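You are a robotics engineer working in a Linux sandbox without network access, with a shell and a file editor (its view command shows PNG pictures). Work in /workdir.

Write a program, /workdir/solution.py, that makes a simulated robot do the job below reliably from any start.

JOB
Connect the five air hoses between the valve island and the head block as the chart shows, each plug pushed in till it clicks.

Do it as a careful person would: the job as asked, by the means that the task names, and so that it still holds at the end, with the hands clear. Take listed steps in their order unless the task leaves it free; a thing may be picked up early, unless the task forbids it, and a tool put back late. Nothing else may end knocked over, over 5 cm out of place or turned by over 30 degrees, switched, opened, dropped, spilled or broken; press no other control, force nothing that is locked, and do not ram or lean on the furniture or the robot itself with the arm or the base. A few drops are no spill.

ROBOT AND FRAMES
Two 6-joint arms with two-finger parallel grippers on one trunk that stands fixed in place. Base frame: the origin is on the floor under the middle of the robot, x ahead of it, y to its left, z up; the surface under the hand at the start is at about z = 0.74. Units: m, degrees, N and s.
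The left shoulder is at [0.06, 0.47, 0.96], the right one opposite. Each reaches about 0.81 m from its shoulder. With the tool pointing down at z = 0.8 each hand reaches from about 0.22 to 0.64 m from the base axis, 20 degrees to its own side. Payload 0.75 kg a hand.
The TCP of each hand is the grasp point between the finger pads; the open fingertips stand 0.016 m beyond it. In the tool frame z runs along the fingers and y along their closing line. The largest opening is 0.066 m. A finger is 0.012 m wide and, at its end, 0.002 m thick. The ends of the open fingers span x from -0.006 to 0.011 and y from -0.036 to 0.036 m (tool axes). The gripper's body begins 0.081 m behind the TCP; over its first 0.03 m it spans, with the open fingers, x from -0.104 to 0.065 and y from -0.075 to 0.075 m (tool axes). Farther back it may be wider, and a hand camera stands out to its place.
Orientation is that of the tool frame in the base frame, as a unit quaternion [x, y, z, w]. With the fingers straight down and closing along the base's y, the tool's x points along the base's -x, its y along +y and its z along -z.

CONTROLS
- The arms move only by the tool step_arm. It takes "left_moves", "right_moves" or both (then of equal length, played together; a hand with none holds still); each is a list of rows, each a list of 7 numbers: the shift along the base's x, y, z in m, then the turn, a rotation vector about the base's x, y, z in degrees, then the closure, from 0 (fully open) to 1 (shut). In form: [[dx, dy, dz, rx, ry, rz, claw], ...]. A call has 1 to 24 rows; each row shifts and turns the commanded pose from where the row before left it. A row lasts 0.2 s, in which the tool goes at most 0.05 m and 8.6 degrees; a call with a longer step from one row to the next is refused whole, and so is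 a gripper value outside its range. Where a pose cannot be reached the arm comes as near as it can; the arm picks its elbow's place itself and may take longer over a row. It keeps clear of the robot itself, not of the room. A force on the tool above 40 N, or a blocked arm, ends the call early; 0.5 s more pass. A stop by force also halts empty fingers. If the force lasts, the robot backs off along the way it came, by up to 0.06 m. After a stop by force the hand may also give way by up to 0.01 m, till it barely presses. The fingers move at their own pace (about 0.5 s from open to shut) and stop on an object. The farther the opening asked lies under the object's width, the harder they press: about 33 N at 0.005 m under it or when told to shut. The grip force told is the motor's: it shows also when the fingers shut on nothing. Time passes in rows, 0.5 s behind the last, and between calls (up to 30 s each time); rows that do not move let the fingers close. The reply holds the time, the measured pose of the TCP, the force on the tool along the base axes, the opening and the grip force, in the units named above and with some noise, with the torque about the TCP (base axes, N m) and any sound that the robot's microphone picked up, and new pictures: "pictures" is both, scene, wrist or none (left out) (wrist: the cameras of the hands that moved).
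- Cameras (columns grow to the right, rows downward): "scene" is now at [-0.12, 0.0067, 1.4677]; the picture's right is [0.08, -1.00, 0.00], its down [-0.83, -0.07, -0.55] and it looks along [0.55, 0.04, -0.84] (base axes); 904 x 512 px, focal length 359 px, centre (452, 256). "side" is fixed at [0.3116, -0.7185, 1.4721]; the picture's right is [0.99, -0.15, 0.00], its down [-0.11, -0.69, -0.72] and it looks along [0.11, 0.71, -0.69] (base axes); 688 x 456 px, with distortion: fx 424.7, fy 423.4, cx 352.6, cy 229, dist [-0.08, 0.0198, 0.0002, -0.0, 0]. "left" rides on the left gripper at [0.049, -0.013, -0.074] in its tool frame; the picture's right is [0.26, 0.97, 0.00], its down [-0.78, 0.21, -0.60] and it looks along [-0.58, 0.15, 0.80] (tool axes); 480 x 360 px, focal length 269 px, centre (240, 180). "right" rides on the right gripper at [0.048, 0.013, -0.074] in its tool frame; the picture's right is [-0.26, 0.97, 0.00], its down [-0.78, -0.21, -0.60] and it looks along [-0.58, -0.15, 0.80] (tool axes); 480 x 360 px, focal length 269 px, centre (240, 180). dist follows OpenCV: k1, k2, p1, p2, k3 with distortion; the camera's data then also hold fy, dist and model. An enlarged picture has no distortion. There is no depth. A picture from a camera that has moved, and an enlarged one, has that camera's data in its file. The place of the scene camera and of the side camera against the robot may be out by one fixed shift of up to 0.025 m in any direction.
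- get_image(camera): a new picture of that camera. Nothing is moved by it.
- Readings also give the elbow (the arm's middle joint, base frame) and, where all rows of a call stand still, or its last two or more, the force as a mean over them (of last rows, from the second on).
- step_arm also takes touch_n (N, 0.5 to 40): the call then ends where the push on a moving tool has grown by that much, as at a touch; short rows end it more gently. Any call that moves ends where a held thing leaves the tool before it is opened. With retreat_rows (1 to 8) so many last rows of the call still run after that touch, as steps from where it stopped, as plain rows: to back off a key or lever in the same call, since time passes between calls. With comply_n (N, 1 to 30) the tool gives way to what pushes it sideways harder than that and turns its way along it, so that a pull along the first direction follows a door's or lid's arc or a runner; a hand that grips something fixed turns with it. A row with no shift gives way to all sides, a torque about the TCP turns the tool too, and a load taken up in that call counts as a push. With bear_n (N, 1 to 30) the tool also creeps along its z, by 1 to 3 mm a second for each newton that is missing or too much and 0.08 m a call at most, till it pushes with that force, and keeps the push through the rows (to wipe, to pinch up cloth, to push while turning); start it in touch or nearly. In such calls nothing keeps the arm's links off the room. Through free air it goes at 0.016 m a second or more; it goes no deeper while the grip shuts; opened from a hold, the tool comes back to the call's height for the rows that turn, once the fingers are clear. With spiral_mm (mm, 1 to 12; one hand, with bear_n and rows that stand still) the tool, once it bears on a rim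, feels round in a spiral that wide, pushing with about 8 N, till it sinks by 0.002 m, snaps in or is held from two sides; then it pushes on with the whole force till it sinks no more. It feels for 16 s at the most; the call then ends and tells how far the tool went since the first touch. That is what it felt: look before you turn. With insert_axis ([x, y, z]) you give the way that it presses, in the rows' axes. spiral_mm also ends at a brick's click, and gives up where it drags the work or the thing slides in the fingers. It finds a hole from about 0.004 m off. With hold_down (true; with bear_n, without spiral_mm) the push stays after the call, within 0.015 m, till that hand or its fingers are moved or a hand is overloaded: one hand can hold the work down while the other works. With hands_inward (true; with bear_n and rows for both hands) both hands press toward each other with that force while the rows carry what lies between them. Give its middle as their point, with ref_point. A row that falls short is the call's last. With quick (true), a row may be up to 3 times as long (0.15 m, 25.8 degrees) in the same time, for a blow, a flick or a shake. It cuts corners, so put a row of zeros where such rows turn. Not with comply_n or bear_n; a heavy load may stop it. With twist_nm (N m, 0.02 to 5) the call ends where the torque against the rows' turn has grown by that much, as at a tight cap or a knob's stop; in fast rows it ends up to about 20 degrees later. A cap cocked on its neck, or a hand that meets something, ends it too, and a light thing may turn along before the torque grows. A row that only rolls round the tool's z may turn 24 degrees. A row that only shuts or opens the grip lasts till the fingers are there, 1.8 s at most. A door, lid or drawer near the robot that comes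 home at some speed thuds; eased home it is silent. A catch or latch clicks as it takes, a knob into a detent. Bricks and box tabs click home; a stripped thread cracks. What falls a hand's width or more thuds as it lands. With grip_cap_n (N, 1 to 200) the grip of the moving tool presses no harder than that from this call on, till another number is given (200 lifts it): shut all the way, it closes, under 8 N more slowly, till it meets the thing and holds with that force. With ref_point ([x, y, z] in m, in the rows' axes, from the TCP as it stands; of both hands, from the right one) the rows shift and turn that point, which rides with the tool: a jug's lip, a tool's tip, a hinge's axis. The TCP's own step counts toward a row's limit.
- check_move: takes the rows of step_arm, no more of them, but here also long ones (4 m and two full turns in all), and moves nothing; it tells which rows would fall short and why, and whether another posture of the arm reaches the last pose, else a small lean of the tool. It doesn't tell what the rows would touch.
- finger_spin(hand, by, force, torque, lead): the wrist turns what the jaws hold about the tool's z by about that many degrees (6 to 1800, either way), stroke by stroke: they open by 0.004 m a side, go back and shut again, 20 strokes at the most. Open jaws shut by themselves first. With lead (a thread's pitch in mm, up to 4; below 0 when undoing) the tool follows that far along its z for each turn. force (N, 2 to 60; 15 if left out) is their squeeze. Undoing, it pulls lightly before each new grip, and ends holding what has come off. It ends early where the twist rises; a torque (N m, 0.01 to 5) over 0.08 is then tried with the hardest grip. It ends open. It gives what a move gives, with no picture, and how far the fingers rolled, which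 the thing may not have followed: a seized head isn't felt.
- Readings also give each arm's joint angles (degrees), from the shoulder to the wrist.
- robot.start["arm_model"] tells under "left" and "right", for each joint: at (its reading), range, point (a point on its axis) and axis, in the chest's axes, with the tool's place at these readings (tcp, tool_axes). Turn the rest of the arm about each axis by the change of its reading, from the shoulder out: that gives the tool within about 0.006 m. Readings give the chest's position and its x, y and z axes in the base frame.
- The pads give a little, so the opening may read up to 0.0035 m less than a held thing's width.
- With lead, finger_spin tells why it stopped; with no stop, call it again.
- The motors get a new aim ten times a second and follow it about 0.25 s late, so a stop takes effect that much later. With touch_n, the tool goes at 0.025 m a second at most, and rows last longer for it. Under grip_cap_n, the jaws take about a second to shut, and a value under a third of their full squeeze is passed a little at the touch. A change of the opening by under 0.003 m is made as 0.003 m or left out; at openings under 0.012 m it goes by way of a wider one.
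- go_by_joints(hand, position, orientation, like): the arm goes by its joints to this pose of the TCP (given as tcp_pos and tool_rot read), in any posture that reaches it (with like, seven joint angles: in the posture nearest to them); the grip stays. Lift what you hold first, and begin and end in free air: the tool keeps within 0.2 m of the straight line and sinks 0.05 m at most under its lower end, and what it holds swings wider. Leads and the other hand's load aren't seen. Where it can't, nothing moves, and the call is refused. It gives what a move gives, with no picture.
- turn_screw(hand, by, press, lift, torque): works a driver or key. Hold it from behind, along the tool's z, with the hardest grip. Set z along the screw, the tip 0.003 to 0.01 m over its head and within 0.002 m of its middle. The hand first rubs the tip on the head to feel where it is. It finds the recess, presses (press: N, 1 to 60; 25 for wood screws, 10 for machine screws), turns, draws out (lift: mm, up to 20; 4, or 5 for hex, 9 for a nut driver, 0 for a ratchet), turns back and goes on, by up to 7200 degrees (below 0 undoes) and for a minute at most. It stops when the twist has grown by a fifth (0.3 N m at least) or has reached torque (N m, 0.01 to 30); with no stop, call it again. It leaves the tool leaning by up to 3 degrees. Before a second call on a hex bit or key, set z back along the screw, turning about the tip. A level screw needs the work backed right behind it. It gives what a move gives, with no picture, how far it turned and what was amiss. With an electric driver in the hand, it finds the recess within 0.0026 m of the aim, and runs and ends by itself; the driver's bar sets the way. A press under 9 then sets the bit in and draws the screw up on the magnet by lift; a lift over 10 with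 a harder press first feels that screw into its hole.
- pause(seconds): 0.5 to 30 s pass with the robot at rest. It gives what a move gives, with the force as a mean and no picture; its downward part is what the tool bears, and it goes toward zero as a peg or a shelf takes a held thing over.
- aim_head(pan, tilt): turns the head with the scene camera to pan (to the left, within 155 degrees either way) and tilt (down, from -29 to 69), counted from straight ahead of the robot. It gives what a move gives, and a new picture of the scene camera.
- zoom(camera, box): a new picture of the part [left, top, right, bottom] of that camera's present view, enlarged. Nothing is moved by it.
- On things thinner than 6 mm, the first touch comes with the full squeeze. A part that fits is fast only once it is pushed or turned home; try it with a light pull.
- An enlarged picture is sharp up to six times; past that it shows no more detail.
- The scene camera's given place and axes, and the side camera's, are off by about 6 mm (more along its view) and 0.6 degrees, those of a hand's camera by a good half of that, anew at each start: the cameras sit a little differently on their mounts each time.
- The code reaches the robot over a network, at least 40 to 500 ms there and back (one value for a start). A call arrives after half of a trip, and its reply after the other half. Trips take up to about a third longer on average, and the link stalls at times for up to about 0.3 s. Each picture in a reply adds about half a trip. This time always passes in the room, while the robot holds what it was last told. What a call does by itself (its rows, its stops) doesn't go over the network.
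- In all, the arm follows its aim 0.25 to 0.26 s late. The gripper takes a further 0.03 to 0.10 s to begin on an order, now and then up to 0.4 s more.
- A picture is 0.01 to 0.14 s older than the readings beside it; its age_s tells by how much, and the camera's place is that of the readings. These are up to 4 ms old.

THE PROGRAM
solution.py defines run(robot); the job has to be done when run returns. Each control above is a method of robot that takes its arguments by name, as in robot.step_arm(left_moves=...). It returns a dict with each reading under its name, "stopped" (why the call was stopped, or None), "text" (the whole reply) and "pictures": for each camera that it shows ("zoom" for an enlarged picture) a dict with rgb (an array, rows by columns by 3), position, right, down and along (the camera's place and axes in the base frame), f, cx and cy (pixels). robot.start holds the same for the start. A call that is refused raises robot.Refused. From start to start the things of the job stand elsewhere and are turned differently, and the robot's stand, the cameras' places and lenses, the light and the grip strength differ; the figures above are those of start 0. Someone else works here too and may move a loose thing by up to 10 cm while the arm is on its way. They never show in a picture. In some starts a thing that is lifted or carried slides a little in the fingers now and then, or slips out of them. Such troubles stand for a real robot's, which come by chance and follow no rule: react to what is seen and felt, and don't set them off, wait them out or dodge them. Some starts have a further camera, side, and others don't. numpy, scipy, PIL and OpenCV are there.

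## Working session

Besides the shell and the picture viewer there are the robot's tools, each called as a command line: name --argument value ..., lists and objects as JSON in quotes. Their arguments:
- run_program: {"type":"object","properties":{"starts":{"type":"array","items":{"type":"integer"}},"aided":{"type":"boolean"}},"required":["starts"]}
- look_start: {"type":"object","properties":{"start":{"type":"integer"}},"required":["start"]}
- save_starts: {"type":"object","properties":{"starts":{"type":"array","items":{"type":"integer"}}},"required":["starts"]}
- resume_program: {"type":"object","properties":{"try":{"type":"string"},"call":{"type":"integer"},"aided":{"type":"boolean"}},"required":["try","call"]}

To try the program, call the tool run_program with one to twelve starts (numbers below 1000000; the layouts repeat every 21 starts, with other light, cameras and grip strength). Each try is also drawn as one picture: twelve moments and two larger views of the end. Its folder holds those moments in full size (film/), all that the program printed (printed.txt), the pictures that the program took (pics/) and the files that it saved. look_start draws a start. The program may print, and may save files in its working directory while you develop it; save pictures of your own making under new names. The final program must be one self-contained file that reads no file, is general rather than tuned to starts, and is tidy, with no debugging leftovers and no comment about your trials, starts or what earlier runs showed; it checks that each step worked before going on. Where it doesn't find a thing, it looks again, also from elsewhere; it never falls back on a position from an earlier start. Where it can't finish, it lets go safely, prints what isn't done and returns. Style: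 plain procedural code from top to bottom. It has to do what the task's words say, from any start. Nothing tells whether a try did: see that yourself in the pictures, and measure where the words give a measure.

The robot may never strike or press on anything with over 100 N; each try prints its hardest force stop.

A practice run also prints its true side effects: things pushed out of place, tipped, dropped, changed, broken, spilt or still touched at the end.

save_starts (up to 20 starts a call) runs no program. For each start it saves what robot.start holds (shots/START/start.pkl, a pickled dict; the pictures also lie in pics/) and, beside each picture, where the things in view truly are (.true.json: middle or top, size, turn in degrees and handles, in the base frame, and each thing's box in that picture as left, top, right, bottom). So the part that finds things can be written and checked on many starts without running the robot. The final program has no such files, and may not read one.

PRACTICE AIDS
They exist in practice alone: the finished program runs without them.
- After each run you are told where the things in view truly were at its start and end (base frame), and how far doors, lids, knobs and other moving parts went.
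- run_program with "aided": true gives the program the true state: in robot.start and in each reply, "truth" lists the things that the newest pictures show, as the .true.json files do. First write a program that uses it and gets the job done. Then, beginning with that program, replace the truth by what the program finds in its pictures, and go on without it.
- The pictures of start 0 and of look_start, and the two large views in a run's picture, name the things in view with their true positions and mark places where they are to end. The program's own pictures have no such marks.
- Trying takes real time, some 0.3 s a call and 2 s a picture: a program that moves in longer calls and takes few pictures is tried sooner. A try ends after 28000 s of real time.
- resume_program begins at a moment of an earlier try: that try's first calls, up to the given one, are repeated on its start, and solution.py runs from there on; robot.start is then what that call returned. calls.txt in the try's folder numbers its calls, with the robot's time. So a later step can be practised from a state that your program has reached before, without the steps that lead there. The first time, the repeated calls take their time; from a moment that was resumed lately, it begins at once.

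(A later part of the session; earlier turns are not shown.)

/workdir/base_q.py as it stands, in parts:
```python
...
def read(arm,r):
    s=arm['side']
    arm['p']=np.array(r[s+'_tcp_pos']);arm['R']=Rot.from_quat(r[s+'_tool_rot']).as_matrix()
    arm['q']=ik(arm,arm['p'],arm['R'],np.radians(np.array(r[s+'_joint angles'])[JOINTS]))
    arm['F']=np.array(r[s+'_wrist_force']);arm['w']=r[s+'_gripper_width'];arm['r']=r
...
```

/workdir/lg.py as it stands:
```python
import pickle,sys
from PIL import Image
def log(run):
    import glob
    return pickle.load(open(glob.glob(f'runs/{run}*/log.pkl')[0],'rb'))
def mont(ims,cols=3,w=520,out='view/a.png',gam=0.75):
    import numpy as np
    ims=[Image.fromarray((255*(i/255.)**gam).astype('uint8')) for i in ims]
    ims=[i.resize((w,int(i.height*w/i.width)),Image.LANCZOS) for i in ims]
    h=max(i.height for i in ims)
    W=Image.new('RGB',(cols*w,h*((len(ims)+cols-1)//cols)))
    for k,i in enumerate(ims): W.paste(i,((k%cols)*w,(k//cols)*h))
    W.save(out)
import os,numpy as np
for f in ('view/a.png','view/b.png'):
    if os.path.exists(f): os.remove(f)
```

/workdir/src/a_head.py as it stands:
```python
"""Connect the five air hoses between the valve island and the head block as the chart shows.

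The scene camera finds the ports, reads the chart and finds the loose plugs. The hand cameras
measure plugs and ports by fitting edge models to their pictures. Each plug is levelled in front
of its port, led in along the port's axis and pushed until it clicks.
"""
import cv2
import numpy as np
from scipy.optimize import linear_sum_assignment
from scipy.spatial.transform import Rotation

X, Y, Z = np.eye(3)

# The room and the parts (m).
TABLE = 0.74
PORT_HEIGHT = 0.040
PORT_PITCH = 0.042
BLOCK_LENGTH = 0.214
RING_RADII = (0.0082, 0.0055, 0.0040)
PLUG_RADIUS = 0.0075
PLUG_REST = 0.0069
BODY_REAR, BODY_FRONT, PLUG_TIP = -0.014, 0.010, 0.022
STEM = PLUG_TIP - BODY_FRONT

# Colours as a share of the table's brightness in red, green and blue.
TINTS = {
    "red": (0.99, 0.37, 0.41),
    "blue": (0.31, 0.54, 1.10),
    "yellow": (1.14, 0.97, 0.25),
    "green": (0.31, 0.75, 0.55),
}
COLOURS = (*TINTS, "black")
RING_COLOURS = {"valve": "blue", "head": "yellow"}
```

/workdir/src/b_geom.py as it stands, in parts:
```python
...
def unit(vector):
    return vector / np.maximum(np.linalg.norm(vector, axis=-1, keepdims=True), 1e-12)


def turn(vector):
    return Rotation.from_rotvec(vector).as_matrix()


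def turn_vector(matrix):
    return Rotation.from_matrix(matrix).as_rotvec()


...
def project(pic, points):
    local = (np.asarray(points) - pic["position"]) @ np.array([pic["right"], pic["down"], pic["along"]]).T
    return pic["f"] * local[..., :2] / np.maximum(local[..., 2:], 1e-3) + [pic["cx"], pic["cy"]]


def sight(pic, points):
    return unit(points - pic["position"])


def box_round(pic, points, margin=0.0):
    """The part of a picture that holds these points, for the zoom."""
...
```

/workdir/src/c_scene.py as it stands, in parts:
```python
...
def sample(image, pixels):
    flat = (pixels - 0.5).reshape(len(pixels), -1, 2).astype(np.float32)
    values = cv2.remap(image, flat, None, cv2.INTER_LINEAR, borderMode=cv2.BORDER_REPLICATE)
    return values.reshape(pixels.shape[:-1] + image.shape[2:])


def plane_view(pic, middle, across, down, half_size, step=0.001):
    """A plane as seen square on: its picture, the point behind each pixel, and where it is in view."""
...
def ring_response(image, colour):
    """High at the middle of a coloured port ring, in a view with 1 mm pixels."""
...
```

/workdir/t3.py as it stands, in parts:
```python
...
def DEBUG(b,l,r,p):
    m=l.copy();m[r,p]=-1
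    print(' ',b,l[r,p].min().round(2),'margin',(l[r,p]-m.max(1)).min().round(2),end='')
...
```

View /workdir/view/a.png

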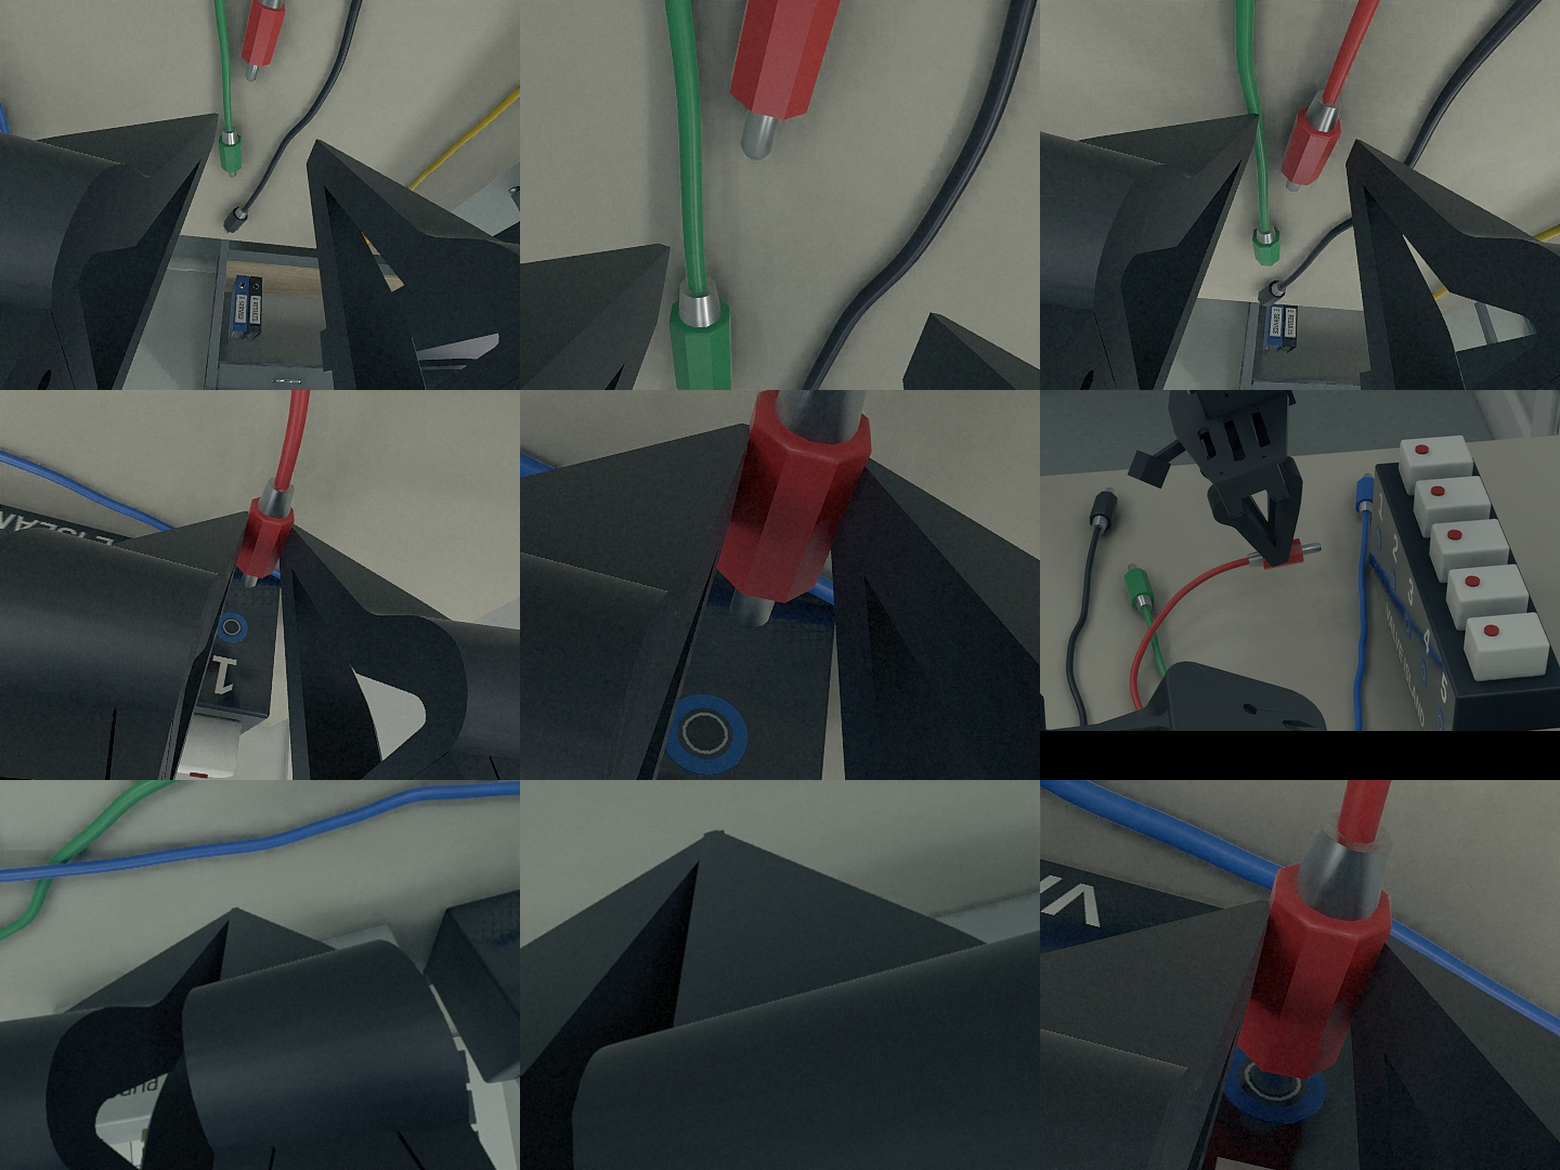

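```bash
cd /workdir; cat > v1.py <<'E'
from lg import *
L=log('004')
g=lambda e:list(e['pics'].values())[0]['rgb']
a=g(L[67])[260:360,120:240]
S=log('006_start21');T=log('006_start23')
mont([a,g(S[6]),g(S[7]),g(S[4]),g(T[6]),g(T[7])],3,520)
for i in (6,7): print(S[i]['call'], S[i].get('left_tcp_pos'),S[i].get('right_tcp_pos'))
for s in (21,23,24,25,26,27,28,29,30,31,32):
    L=log(f'006_start{s}')
    print(s,[ (round(e['left_gripper_force']),round(e['right_gripper_force'])) for e in L if 'left_gripper_force' in e])
print({k:v for k,v in log('004')[0]['arm_model']['left'].items()})
E
python3 v1.py
```

```text
('step_arm', {'pictures': 'wrist', 'left_moves': [[0.011262499999999995, -0.0421875, -0.015425000000000008, 0.08073849253931197, -3.528603977501546, 0.035042981972075546, 0.0], [0.011262499999999995, -0.0421875, -0.015425000000000008, 0.08073849253931197, -3.528603977501546, 0.035042981972075546, 0.0], [0.011262499999999995, -0.0421875, -0.015425000000000008, 0.08073849253931197, -3.528603977501546, 0.035042981972075546, 0.0], [0.011262499999999995, -0.0421875, -0.015425000000000008, 0.08073849253931197, -3.528603977501546, 0.035042981972075546, 0.0], [0.011262499999999995, -0.0421875, -0.015425000000000008, 0.08073849253931197, -3.528603977501546, 0.035042981972075546, 0.0], [0.011262499999999995, -0.0421875, -0.015425000000000008, 0.08073849253931197, -3.528603977501546, 0.035042981972075546, 0.0], [0.011262499999999995, -0.0421875, -0.015425000000000008, 0.08073849253931197, -3.528603977501546, 0.035042981972075546, 0.0], [0.011262499999999995, -0.0421875, -0.015425000000000008, 0.08073849253931197, -3.528603977501546, 0.035042981972075546, 0.0], [0, 0, 0, 0, 0, 0, 0]], 'right_moves': [[0.011387499999999995, 0.0412, -0.015512499999999999, -0.07718791420192264, -3.499965895610506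, 0.010575363486228125, 0.0], [0.011387499999999995, 0.0412, -0.015512499999999999, -0.07718791420192264, -3.499965895610506, 0.010575363486228125, 0.0], [0.011387499999999995, 0.0412, -0.015512499999999999, -0.07718791420192264, -3.499965895610506, 0.010575363486228125, 0.0], [0.011387499999999995, 0.0412, -0.015512499999999999, -0.07718791420192264, -3.499965895610506, 0.010575363486228125, 0.0], [0.011387499999999995, 0.0412, -0.015512499999999999, -0.07718791420192264, -3.499965895610506, 0.010575363486228125, 0.0], [0.011387499999999995, 0.0412, -0.015512499999999999, -0.07718791420192264, -3.499965895610506, 0.010575363486228125, 0.0], [0.011387499999999995, 0.0412, -0.015512499999999999, -0.07718791420192264, -3.499965895610506, 0.010575363486228125, 0.0], [0.011387499999999995, 0.0412, -0.015512499999999999, -0.07718791420192264, -3.499965895610506, 0.010575363486228125, 0.0], [0, 0, 0, 0, 0, 0, 0]]}) [0.4179, 0.137, 0.8766] [0.4184, -0.147, 0.8752]
('step_arm', {'pictures': 'wrist', 'left_moves': [[-0.007237500000000001, 0.007875, -0.0020750000000000074, -0.11578794947704163, 3.488111977995878, 0.0578939747385208, 0.5], [-0.007237500000000001, 0.007875, -0.0020750000000000074, -0.11578794947704163, 3.488111977995878, 0.0578939747385208, 0.5], [-0.007237500000000001, 0.007875, -0.0020750000000000074, -0.11578794947704163, 3.488111977995878, 0.0578939747385208, 0.5], [-0.007237500000000001, 0.007875, -0.0020750000000000074, -0.11578794947704163, 3.488111977995878, 0.0578939747385208, 0.5], [-0.007237500000000001, 0.007875, -0.0020750000000000074, -0.11578794947704163, 3.488111977995878, 0.0578939747385208, 0.5], [-0.007237500000000001, 0.007875, -0.0020750000000000074, -0.11578794947704163, 3.488111977995878, 0.0578939747385208, 0.5], [-0.007237500000000001, 0.007875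, -0.0020750000000000074, -0.11578794947704163, 3.488111977995878, 0.0578939747385208, 0.5], [-0.007237500000000001, 0.007875, -0.0020750000000000074, -0.11578794947704163, 3.488111977995878, 0.0578939747385208, 0.5], [0, 0, 0, 0, 0, 0, 0.5]], 'right_moves': [[-0.007300000000000001, -0.006625000000000002, -0.001899999999999999, 0.08677005149459854, 3.4708020597839404, -0.04338502574729926, 0.5], [-0.007300000000000001, -0.006625000000000002, -0.001899999999999999, 0.08677005149459854, 3.4708020597839404, -0.04338502574729926, 0.5], [-0.007300000000000001, -0.006625000000000002, -0.001899999999999999, 0.08677005149459854, 3.4708020597839404, -0.04338502574729926, 0.5], [-0.007300000000000001, -0.006625000000000002, -0.001899999999999999, 0.08677005149459854, 3.4708020597839404, -0.04338502574729926, 0.5], [-0.007300000000000001, -0.006625000000000002, -0.001899999999999999, 0.08677005149459854, 3.4708020597839404, -0.04338502574729926, 0.5], [-0.007300000000000001, -0.006625000000000002, -0.001899999999999999, 0.08677005149459854, 3.4708020597839404, -0.04338502574729926, 0.5], [-0.007300000000000001, -0.006625000000000002, -0.001899999999999999, 0.08677005149459854, 3.4708020597839404, -0.04338502574729926, 0.5], [-0.007300000000000001, -0.006625000000000002, -0.001899999999999999, 0.08677005149459854, 3.4708020597839404, -0.04338502574729926, 0.5], [0, 0, 0, 0, 0, 0, 0.5]]}) [0.3609, 0.1951, 0.8573] [0.3597, -0.1936, 0.8574]
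21 [(0, 0), (0, 0), (0, 0), (0, 0), (0, 0)]
23 [(0, 0), (0, 0), (0, 0), (0, 0), (0, 0)]
24 [(0, 0), (0, 0), (0, 0), (0, 0), (0, 0)]
25 [(0, 0), (0, 0), (0, 0), (0, 0), (0, 0)]
26 [(0, 0), (0, 0), (0, 0), (0, 0), (0, 0)]
27 [(0, 0), (0, 0), (0, 0), (0, 0), (0, 0)]
28 [(0, 0), (0, 0), (0, 0), (0, 0), (0, 0)]
29 [(0, 0), (0, 0), (0, 0), (0, 0), (0, 0)]
30 [(0, 0), (0, 0), (0, 0), (0, 0), (0, 0)]
31 [(0, 0), (0, 0), (0, 0), (0, 0), (0, 0)]
32 [(0, 0), (0, 0), (0, 0), (0, 0), (0, 0)]
{'at': [51.57, 15.4, 0.0, 82.51, 0.0, 83.22, 51.25], 'range': [[-175.0, 175.0], [-104.0, 70.0], [0.0, 0.0], [2.0, 178.0], [-175.0, 175.0], [-105.0, 126.0], [-175.0, 175.0]], 'point': [[0.06, 0.47, -0.048], [0.06, 0.47, 0.0], [0.06, 0.47, 0.0], [0.1452, 0.3626, 0.2734], [0.2683, 0.2074, 0.2459], [0.3299, 0.1298, 0.2321], [0.3286, 0.1314, 0.1274]], 'axis': [[0.0, 0.0, -1.0], [0.7834, 0.6215, 0.0], [0.0, 0.0, 0.0], [0.7834, 0.6215, 0.0], [-0.6156, 0.7759, 0.1377], [0.7834, 0.6215, -0.0001], [0.0124, -0.0155, 0.9998]], 'slides': [False, False, False, False, False, False, False], 'tcp': [0.3275, 0.1329, 0.0324], 'tool_axes': [[-0.9999, 0.0048, 0.0116], [0.0049, 0.9999, 0.0154], [-0.0116, 0.0155, -0.9998]]}
```

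View /workdir/view/a.png

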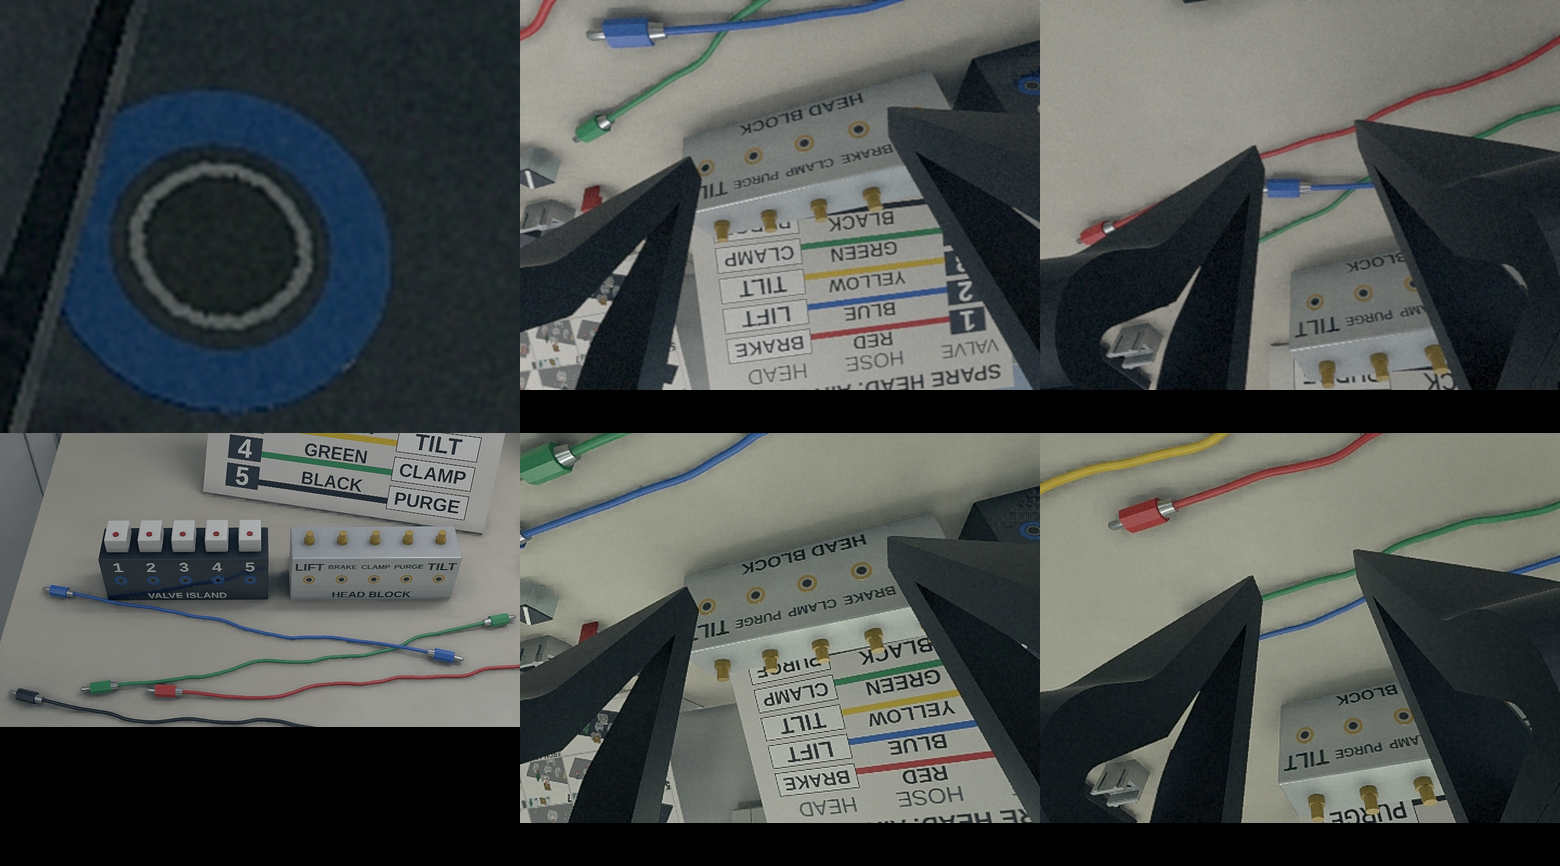

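```bash
cd /workdir; 
python3 - <<'E'
s=open('src/a_head.py').read()
s=s[:s.index('X, Y, Z')]
s=s.replace("from scipy.optimize","from scipy.linalg import block_diag\nfrom scipy.optimize").replace("import cv2\n","import itertools\n\nimport cv2\n")
s+='''X, Y, Z = np.eye(3)
DEGREE = np.pi / 180

# The room and the parts (m). A plug's frame has x toward its tip, a port's has x into the block.
TABLE = 0.74
PORT_HEIGHT = 0.040
PORT_PITCH = 0.042
FACE_HALF_WIDTH, FACE_TOP = 0.107, 0.036
BLOCK_TOPS = {"valve": 0.065, "head": 0.055}
RING_RADII = (0.0082, 0.00537)
PLUG_RADIUS = 0.0075
PLUG_REST = 0.0069
BODY_REAR, BODY_FRONT, PLUG_TIP = -0.014, 0.010, 0.022
HOSE_REACH = 0.56

# Colours as a share of the table's brightness in red, green and blue.
TINTS = {
    "red": (0.99, 0.37, 0.41),
    "blue": (0.31, 0.54, 1.10),
    "yellow": (1.14, 0.97, 0.25),
    "green": (0.31, 0.75, 0.55),
}
COLOURS = (*TINTS, "black")
RING_COLOURS = {"valve": "blue", "head": "yellow"}

# The robot: the joints that move, their friction as a dead band, and their stiffness (N m per rad).
JOINTS = [0, 1, 3, 4, 5, 6]
PLAY = np.radians([0.25, 0.66, 0.40, 0.14, 0.11, 0.28])
STIFFNESS = np.array([60.0, 265.0, 227.0, 60.0, 140.0, 11.0])
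BASE_PLATE = np.array([[-0.3, -0.6, 0.6], [0.18, 0.6, 0.833]])
WIDE_OPEN, PLUG_OPEN = 0.066, 0.024
FINGER_MIDDLE = 0.0037
CAMERA_AXES = ("right", "down", "along")

# The hand leans back by this much over a plug, so that it clears the block.
GRASP_TILT = 22 * DEGREE
'''
open('src/a_head.py','w').write(s)
E
cat >> src/b_geom.py <<'E'


def frame_along(axis, side):
    """The frame with this x axis whose y axis is nearest to side."""
    up = unit(np.cross(axis, side))
    return np.column_stack([unit(axis), np.cross(up, unit(axis)), up])


def level_frame(yaw):
    return turn(yaw * Z)


def hand_rotation(yaw=0.0, tilt=0.0, lean=0.0):
    """Fingers down, then tipped toward the heading yaw by tilt and to its left by lean."""
    return turn(yaw * Z) @ turn(lean * X) @ turn((np.pi - tilt) * Y)


def distance(a, b):
    return float(np.linalg.norm(a - b))


def clearance(points, box):
    """The least distance of some points from a box, below zero inside it."""
    beyond = np.maximum(box[0] - points, points - box[1])
    return (np.linalg.norm(np.maximum(beyond, 0), axis=-1) + np.minimum(beyond.max(axis=-1), 0)).min()
E
cat > src/e_fit.py <<'E'


# ---------------------------------------------------------------- measuring with edge models

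def edge_strength(pic, image, edges, gap):
    ends = project(pic, edges).astype(np.float32)
    run = ends[..., 1, :] - ends[..., 0, :]
    across = (unit(run)[..., ::-1] * np.float32([gap, -gap]))[..., None, :]
    line = ends[..., :1, :] + np.float32([0.125, 0.375, 0.625, 0.875])[:, None] * run[..., None, :]
    step = (sample(image, line + across) - sample(image, line - across)).mean(axis=-2)
    return np.log1p(np.linalg.norm(step, axis=-1) / 0.15)


def fit_outline(pic, outline, place, frame, shifts, turns, first_gap):
    """Move a model till its edges lie on the picture's: its place, its frame and how clear the edges are.

    The rows of shifts and turns tell how far it may be off; first_gap tells that across the view.
    """
    random = np.random.default_rng(0)
    image = np.log(pic["rgb"].astype(np.float32) + 15)
    spread = block_diag(shifts, turns)
    mean, cover = np.zeros(len(spread)), np.eye(len(spread))
    count = 1200
    for gap in np.geomspace(max(2.0, first_gap * pic["f"] / distance(pic["position"], place)), 1.2, 6):
        soft = cv2.GaussianBlur(image, (0, 0), 0.6 * gap)
        for _ in range(3):
            step = mean @ spread
            edges, weights = outline((pic["position"] - place - step[:3]) @ turn(step[3:]) @ frame)
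            trials = random.multivariate_normal(mean, cover, count)
            steps = trials @ spread
            points = edges.reshape(-1, 3) @ (turn(steps[:, 3:]) @ frame).transpose(0, 2, 1) + steps[:, None, :3]
            strength = edge_strength(pic, soft, place + points.reshape(count, -1, 2, 3), gap)
            best = trials[np.argsort(0.05 * (trials ** 2).sum(axis=1) - strength @ weights)[:40]]
            cover = 0.75 * (best - mean).T @ (best - mean) / len(best) + 0.25 * cover
            mean, count = best.mean(axis=0), 300
    step = mean @ spread
    DEBUG("fit", pic=pic, outline=outline, start=(place, frame), shifts=shifts, turns=turns, first_gap=first_gap, step=step)
    place, frame = place + step[:3], turn(step[3:]) @ frame
    strength = edge_strength(pic, soft, place + edges[None] @ frame.T, gap)[0]
    return place, frame, float(strength @ weights / weights.sum())


def view_shifts(pic, place, across, deep):
    """Shifts of a thing across the line of sight and along it."""
    return frame_along(sight(pic, place), pic["right"]).T * np.array([[deep], [across], [across]])


def round_x(along, radius, angle):
    along, radius, angle = np.broadcast_arrays(along, radius, angle)
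    return np.stack([along, radius * np.cos(angle), radius * np.sin(angle)], axis=-1)


def edge_model(*groups):
    """Edges and their weights, from groups of starts, ends and weights."""
    edges = np.concatenate([np.stack([start, end], axis=1) for start, end, _ in groups])
    weights = np.concatenate([np.broadcast_to(weight, len(start)) for start, _, weight in groups])
    return edges[weights > 0], weights[weights > 0]


def plug_outline(eye):
    """The edges of a plug that show from eye: the eight-sided body, the ferrule behind it and the stem."""
    start = np.radians(22.5 + 45 * np.arange(8))
    end = start + np.pi / 4
    view = np.arctan2(eye[2], eye[1])
    facing = np.cos(start + np.pi / 8 - view)
    seen = facing * np.hypot(eye[1], eye[2]) > PLUG_REST
    ridge = 1.0 * (seen | np.roll(seen, 1))
    from_behind = eye[0] < 0
    flanks = view + np.array([-1.5, 1.5])
    arc = view + np.radians([-80, -40, 0, 40])
    rear, middle, front = (round_x(x, PLUG_RADIUS, start) for x in (BODY_REAR + 0.0006, -0.002, BODY_FRONT))
    return edge_model(
        (rear, middle, ridge),
        (middle, front, ridge),
        (front, round_x(BODY_FRONT, PLUG_RADIUS, end), 1.5 * seen),
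        (rear, round_x(BODY_REAR + 0.0006, PLUG_RADIUS, end), 1.0 * (seen | from_behind & (facing > -0.6))),
        (round_x(BODY_REAR, 0.0051, flanks), round_x(-0.022, 0.0042, flanks), 0.7),
        (round_x(BODY_REAR, 0.0052, arc), round_x(BODY_REAR, 0.0052, arc + np.radians(40)), 0.7 * from_behind),
        (round_x(0.017, 0.003, flanks), round_x(0.020, 0.003, flanks), 0.5))


def circle_edges(radius, offset, count, weight):
    points = round_x(0.0, radius * (1 + (np.pi / count) ** 2 / 3), np.linspace(0, 2 * np.pi, count + 1)) + offset * Y
    return points[:-1], points[1:], weight


def ring_outline(_eye):
    return edge_model(*(circle_edges(radius, 0.0, 20, 1.0) for radius in RING_RADII))


def face_outline(index, reach):
    """The outline of a block's face about one port: its rings and its upper and lower edge, so far each way."""
    offsets = [(index - other) * PORT_PITCH for other in range(5)]
    stops = np.linspace(max(-reach, offsets[2] - FACE_HALF_WIDTH), min(reach, offsets[2] + FACE_HALF_WIDTH), 9)
    borders = [np.outer(stops, Y) + height * Z for height in (FACE_TOP, -PORT_HEIGHT)]
    model = edge_model(*((border[:-1], border[1:], 1.5) for border in borders),
                       *(circle_edges(radius, offset, 12, 0.5) for radius in RING_RADII
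                         for offset in offsets if abs(offset) < reach))
    return lambda _eye: model


def finger_outline(_eye):
    """The edges of the wide open fingers, in the tool's frame."""
    steps = np.arange(4)[:, None]
    rear = np.array([0.0085, 0.036, 0.016]) + steps * np.array([0.00195, 0.0024, -0.008])
    front = np.array([-0.001, 0.033, 0.016]) + steps * np.array([-0.0022, 0.0004, -0.008])
    tip = np.linspace([0.0085, 0.033, 0.016], front[0], 3)
    lines = [line * [1, side, 1] for line in (rear, front, tip) for side in (1, -1)]
    return edge_model(*((line[:-1], line[1:], 1.0) for line in lines))


def find_ring(pic, colour, place, frame, reach):
    """The middle of the port ring within reach of place, on the plane of the face, and how clear it is."""
    image, points, in_view = plane_view(pic, place, -frame[:, 1], -frame[:, 2], (reach + 0.013, reach + 0.013))
    response = cv2.GaussianBlur(ring_response(image, colour), (0, 0), 0.7)
    response *= in_view & (np.linalg.norm(points - place, axis=-1) < reach)
    spot = np.unravel_index(response.argmax(), response.shape)
    return points[spot], float(response[spot])
E
cat > src/f_arm.py <<'E'


# ---------------------------------------------------------------- the arms

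def make_arm(start, side):
    """An arm's kinematics and state. Its command is kept as joint angles, the aim."""
    model = start["arm_model"][side]
    chest, axes = np.array(start["chest position"]), np.array(start["chest axes"])
    arm = {
        "side": side,
        "sign": 1 if side == "left" else -1,
        "at": np.radians(model["at"])[JOINTS],
        "limits": np.radians(model["range"])[JOINTS],
        "points": chest + np.array(model["point"])[JOINTS] @ axes,
        "axes": unit(np.array(model["axis"])[JOINTS] @ axes),
        "tcp": chest + np.array(model["tcp"]) @ axes,
        "tool": Rotation.from_matrix((np.array(model["tool_axes"]) @ axes).T).as_matrix(),
        "sag": np.zeros(6),
        "slack": np.zeros(6),
        "opening": WIDE_OPEN,
        "table": TABLE,
    }
    read_arm(arm, start)
    arm["aim"] = arm["q"]
    pic = start["pictures"][side]
    arm["camera"] = {**pic, "position": (pic["position"] - arm["p"]) @ arm["R"],
                     **{axis: pic[axis] @ arm["R"] for axis in CAMERA_AXES}}
    return arm


def forward(arm, q):
    """The TCP's place and rotation at these joint angles, and the Jacobian."""
    rotation, shift, axes, points = np.eye(3), np.zeros(3), [], []
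    for axis, point, joint in zip(arm["axes"], arm["points"], turn(arm["axes"] * (q - arm["at"])[:, None])):
        axes.append(rotation @ axis)
        points.append(rotation @ point + shift)
        rotation = rotation @ joint
        shift = points[-1] - rotation @ point
    p = rotation @ arm["tcp"] + shift
    return p, rotation @ arm["tool"], np.hstack([np.cross(axes, p - np.array(points)), axes]).T


def inverse(arm, p, R, q):
    """The joint angles for a pose, in the posture of q."""
    for _ in range(30):
        at, rotation, jacobian = forward(arm, q)
        miss = np.r_[p - at, turn_vector(R @ rotation.T)]
        step = np.linalg.solve(jacobian.T @ jacobian + 1e-6 * np.eye(6), jacobian.T @ miss)
        q = q + step / max(1.0, abs(step).max() / 0.3)
        if abs(step).max() < 1e-5:
            break
    return q


def within_reach(arm, p, R):
    q = inverse(arm, p, R, arm["at"])
    inside = np.minimum(q - arm["limits"][:, 0], arm["limits"][:, 1] - q).min() > 5 * DEGREE
    return inside and distance(forward(arm, q)[0], p) < 0.001


def read_arm(arm, reply):
    side = arm["side"]
    arm["p"] = np.array(reply[side + "_tcp_pos"])
    arm["R"] = Rotation.from_quat(reply[side + "_tool_rot"]).as_matrix()
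    arm["q"] = inverse(arm, arm["p"], arm["R"], np.radians(reply[side + "_joint angles"])[JOINTS])
    arm["width"] = reply[side + "_gripper_width"]


def drive(robot, arm, aims):
    """Lead the arm's command through these joint angles; the last reply is returned."""
    claw = 1 - arm["opening"] / WIDE_OPEN
    poses = [forward(arm, aim) for aim in (arm["aim"], *aims)]
    rows = []
    for before, after in zip(poses, poses[1:]):
        step = np.r_[after[0] - before[0], np.degrees(turn_vector(after[1] @ before[1].T))]
        parts = int(max(np.linalg.norm(step[:3]) / 0.049, np.linalg.norm(step[3:]) / 8.4)) + 1
        rows += [[*(step / parts).tolist(), claw]] * parts
    rows.append([0.0] * 6 + [claw])
    for first in range(0, len(rows), 24):
        reply = robot.step_arm(**{arm["side"] + "_moves": rows[first:first + 24]}, pictures="none")
        read_arm(arm, reply)
        if reply["stopped"]:
            DEBUG("say", "STOP", reply["stopped"][:150], arm["p"])
            arm["aim"] = arm["q"]
            return reply
    arm["aim"] = aims[-1]
    return reply


def move(robot, arm, p, R, pace=0.035, free=True):
    """Take the TCP straight to a pose, allowing for the joints' sag and friction; False if it was stopped.

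    What is left of the way tells the sag, unless the hand is not free.
    """
    shift, swing = p - arm["p"], turn_vector(R @ arm["R"].T)
    count = int(max(np.linalg.norm(shift) / pace, np.linalg.norm(swing) / (6.5 * DEGREE))) + 1
    start = q = arm["q"]
    slack, aims = arm["slack"], []
    for share in np.r_[np.arange(1, count), count - 0.3, count] / count:
        step = inverse(arm, arm["p"] + share * shift, turn(share * swing) @ arm["R"], q) - q
        q = q + step
        slack = slack + np.minimum(abs(step) / (0.04 * DEGREE), 1) * (np.sign(step) * PLAY - slack)
        aims.append(q + arm["sag"] + slack)
    stopped = drive(robot, arm, aims)["stopped"]
    lead = arm["aim"] - arm["q"] - arm["sag"]
    moved = (abs(arm["q"] - start) > 0.1 * DEGREE) & (not stopped)
    arm["slack"] = np.where(moved, slack, np.clip(lead, -PLAY, PLAY))
    if free and not stopped:
        arm["sag"] = arm["sag"] + (lead - arm["slack"]) * (1.0 if np.linalg.norm(shift) > 0.03 else 0.6)
    DEBUG("move", side=arm["side"], p=p, R=R, got=(arm["p"], arm["R"]), shift=shift, dq=q - start, miss=arm["q"] - q, sag=arm["sag"], slack=arm["slack"])
    return not stopped


def set_grip(robot, arm, opening):
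    arm["opening"] = opening
    drive(robot, arm, [arm["aim"]])


def holds_plug(arm):
    return arm["opening"] == 0 and arm["width"] > 0.008


def travel(robot, arm, p, R, height=TABLE + 0.13):
    """Go to a pose by way of a height that clears the blocks and the hoses."""
    rise = height - arm["p"][2]
    if rise > 0.01 and not move(robot, arm, arm["p"] + rise * Z, arm["R"]):
        return False
    if height - p[2] > 0.01 and not move(robot, arm, np.r_[p[:2], height], R):
        return False
    return move(robot, arm, p, R)


def park(robot, arm):
    """Take the hand out of the scene camera's view of the work."""
    travel(robot, arm, np.array([0.33, 0.47 * arm["sign"], 1.0]), hand_rotation())


def calibrate_camera(robot, arm):
    """Correct the hand camera's place by where it sees the open fingers."""
    set_grip(robot, arm, WIDE_OPEN)
    pic = {**arm["camera"], "rgb": robot.get_image(camera=arm["side"])["pictures"][arm["side"]]["rgb"]}
    error, _, score = fit_outline(pic, finger_outline, np.zeros(3), np.eye(3), 0.004 * np.eye(3), np.zeros((1, 3)), 0.003)
    DEBUG("say", "mount", arm["side"], error * 1000, score)
    arm["camera"]["position"] = arm["camera"]["position"] - error
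    return score


def hand_look(robot, arm, points=None):
    """A picture of the hand camera, enlarged about these points if any are given."""
    camera = arm["camera"]
    pose = {"position": arm["p"] + arm["R"] @ camera["position"], **{axis: arm["R"] @ camera[axis] for axis in CAMERA_AXES}}
    if points is None:
        pic = robot.get_image(camera=arm["side"])["pictures"][arm["side"]]
    else:
        pic = robot.zoom(camera=arm["side"], box=box_round({**camera, **pose}, points))["pictures"]["zoom"]
    return {**pic, **pose}
E
python3 - <<'E'
import sys;sys.path.insert(0,'/workdir')
import os;os.chdir('/workdir')
from lg import *
L=log('006_start21')
for e in L[:6]: print(e['n'],str(e.get('call'))[:200],{k:(v['rgb'].shape,v['f']) for k,v in e.get('pics',e.get('pictures',{})).items()})
print([k for k in L[0]['pics']['left']] if 'pics' in L[0] else L[0]['pictures']['left'].keys())
print(type(L[3]['pics']['zoom']['position']))
print(L[3]['truth'][:3])
print(log('010')[-2]['text'])
E
```

```text
0 None {'scene': ((512, 904, 3), 406.6), 'right': ((360, 480, 3), 268.8), 'left': ((360, 480, 3), 268.8), 'side': ((456, 688, 3), 570.2)}
1 ('step_arm', {'pictures': 'none', 'left_moves': [[0.0009375000000000008, 0.040624999999999994, -0.0015999999999999903, -0.11458689931051733, -0.10026353689670355, 0.042970087241443994, 0.5], [0.000937 {}
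2 ('aim_head', {'pan': 0, 'tilt': 50}) {'scene': ((512, 904, 3), 406.6)}
3 ('zoom', {'camera': 'scene', 'box': [223.67418276804955, 234.4889327622348, 691.4281087458282, 382.5171783580193]}) {'zoom': ((512, 904, 3), 785.9)}
4 ('zoom', {'camera': 'scene', 'box': [305.0497105980547, 199.46041537550394, 599.4756549327658, 266.1210165153698]}) {'zoom': ((512, 904, 3), 1248.1)}
5 ('zoom', {'camera': 'scene', 'box': [316.0349067609744, 86.12814952221595, 588.6277190043878, 223.12342953951267]}) {'zoom': ((512, 904, 3), 1348.4)}
dict_keys(['position', 'right', 'down', 'along', 'f', 'cx', 'cy', 'age_s', 'rgb'])
<class 'numpy.ndarray'>
[{'name': 'red hose', 'centre': [0.395, -0.145, 0.743], 'corners': [[0.377, 0.09, 0.747], [0.425, -0.38, 0.747], [0.425, -0.38, 0.747], [0.377, 0.09, 0.747]], 'top_z': 0.747}, {'name': 'red plug', 'centre': [0.379, 0.11, 0.747], 'size': [0.015, 0.015, 0.044], 'yaw': -4.0, 'tilt': 90, 'foot_top_z': [0.737, 0.757]}, {'name': 'red plug', 'centre': [0.428, -0.4, 0.747], 'size': [0.015, 0.015, 0.044], 'yaw': 9.0, 'tilt': 90, 'foot_top_z': [0.737, 0.757]}]
t: 123.5
left_tcp_pos: [0.5158, 0.174, 0.7945]
left_tool_rot: [0.004, 0.993, -0.007, 0.118]
left_wrist_force: [-17.4, -0.7, -1.6]
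left_torque: [-0.05, 0.47, 0.02]
left_gripper_width: 0.0127
left_gripper_force: 33.0
left_joint angles: [35.6, 42.2, 0.0, 78.7, -9.7, 48.0, 40.9]
left_elbow: [0.26, 0.3271, 1.1418]
right_tcp_pos: [0.2751, -0.3625, 1.0036]
right_tool_rot: [0.001, 1.0, 0.009, 0.0]
right_wrist_force: [0.0, 0.4, -0.1]
right_torque: [0.0, 0.03, -0.02]
right_gripper_width: 0.066
right_gripper_force: 0.0
right_joint angles: [25.8, -21.7, 0.0, 122.8, 1.0, 78.5, 25.7]
right_elbow: [0.01, -0.494, 1.261]
left joints allow a turn about the tool's z of: [210.0, -130.0]
chest position: [0.0, -0.0, 0.9599]
chest axes: [[1.0, 0.0, 0.0001], [0.0, 1.0, 0.0001], [-0.0001, -0.0001, 1.0]]
head pan, tilt: [4.4, 56.7]
heard: snap
```

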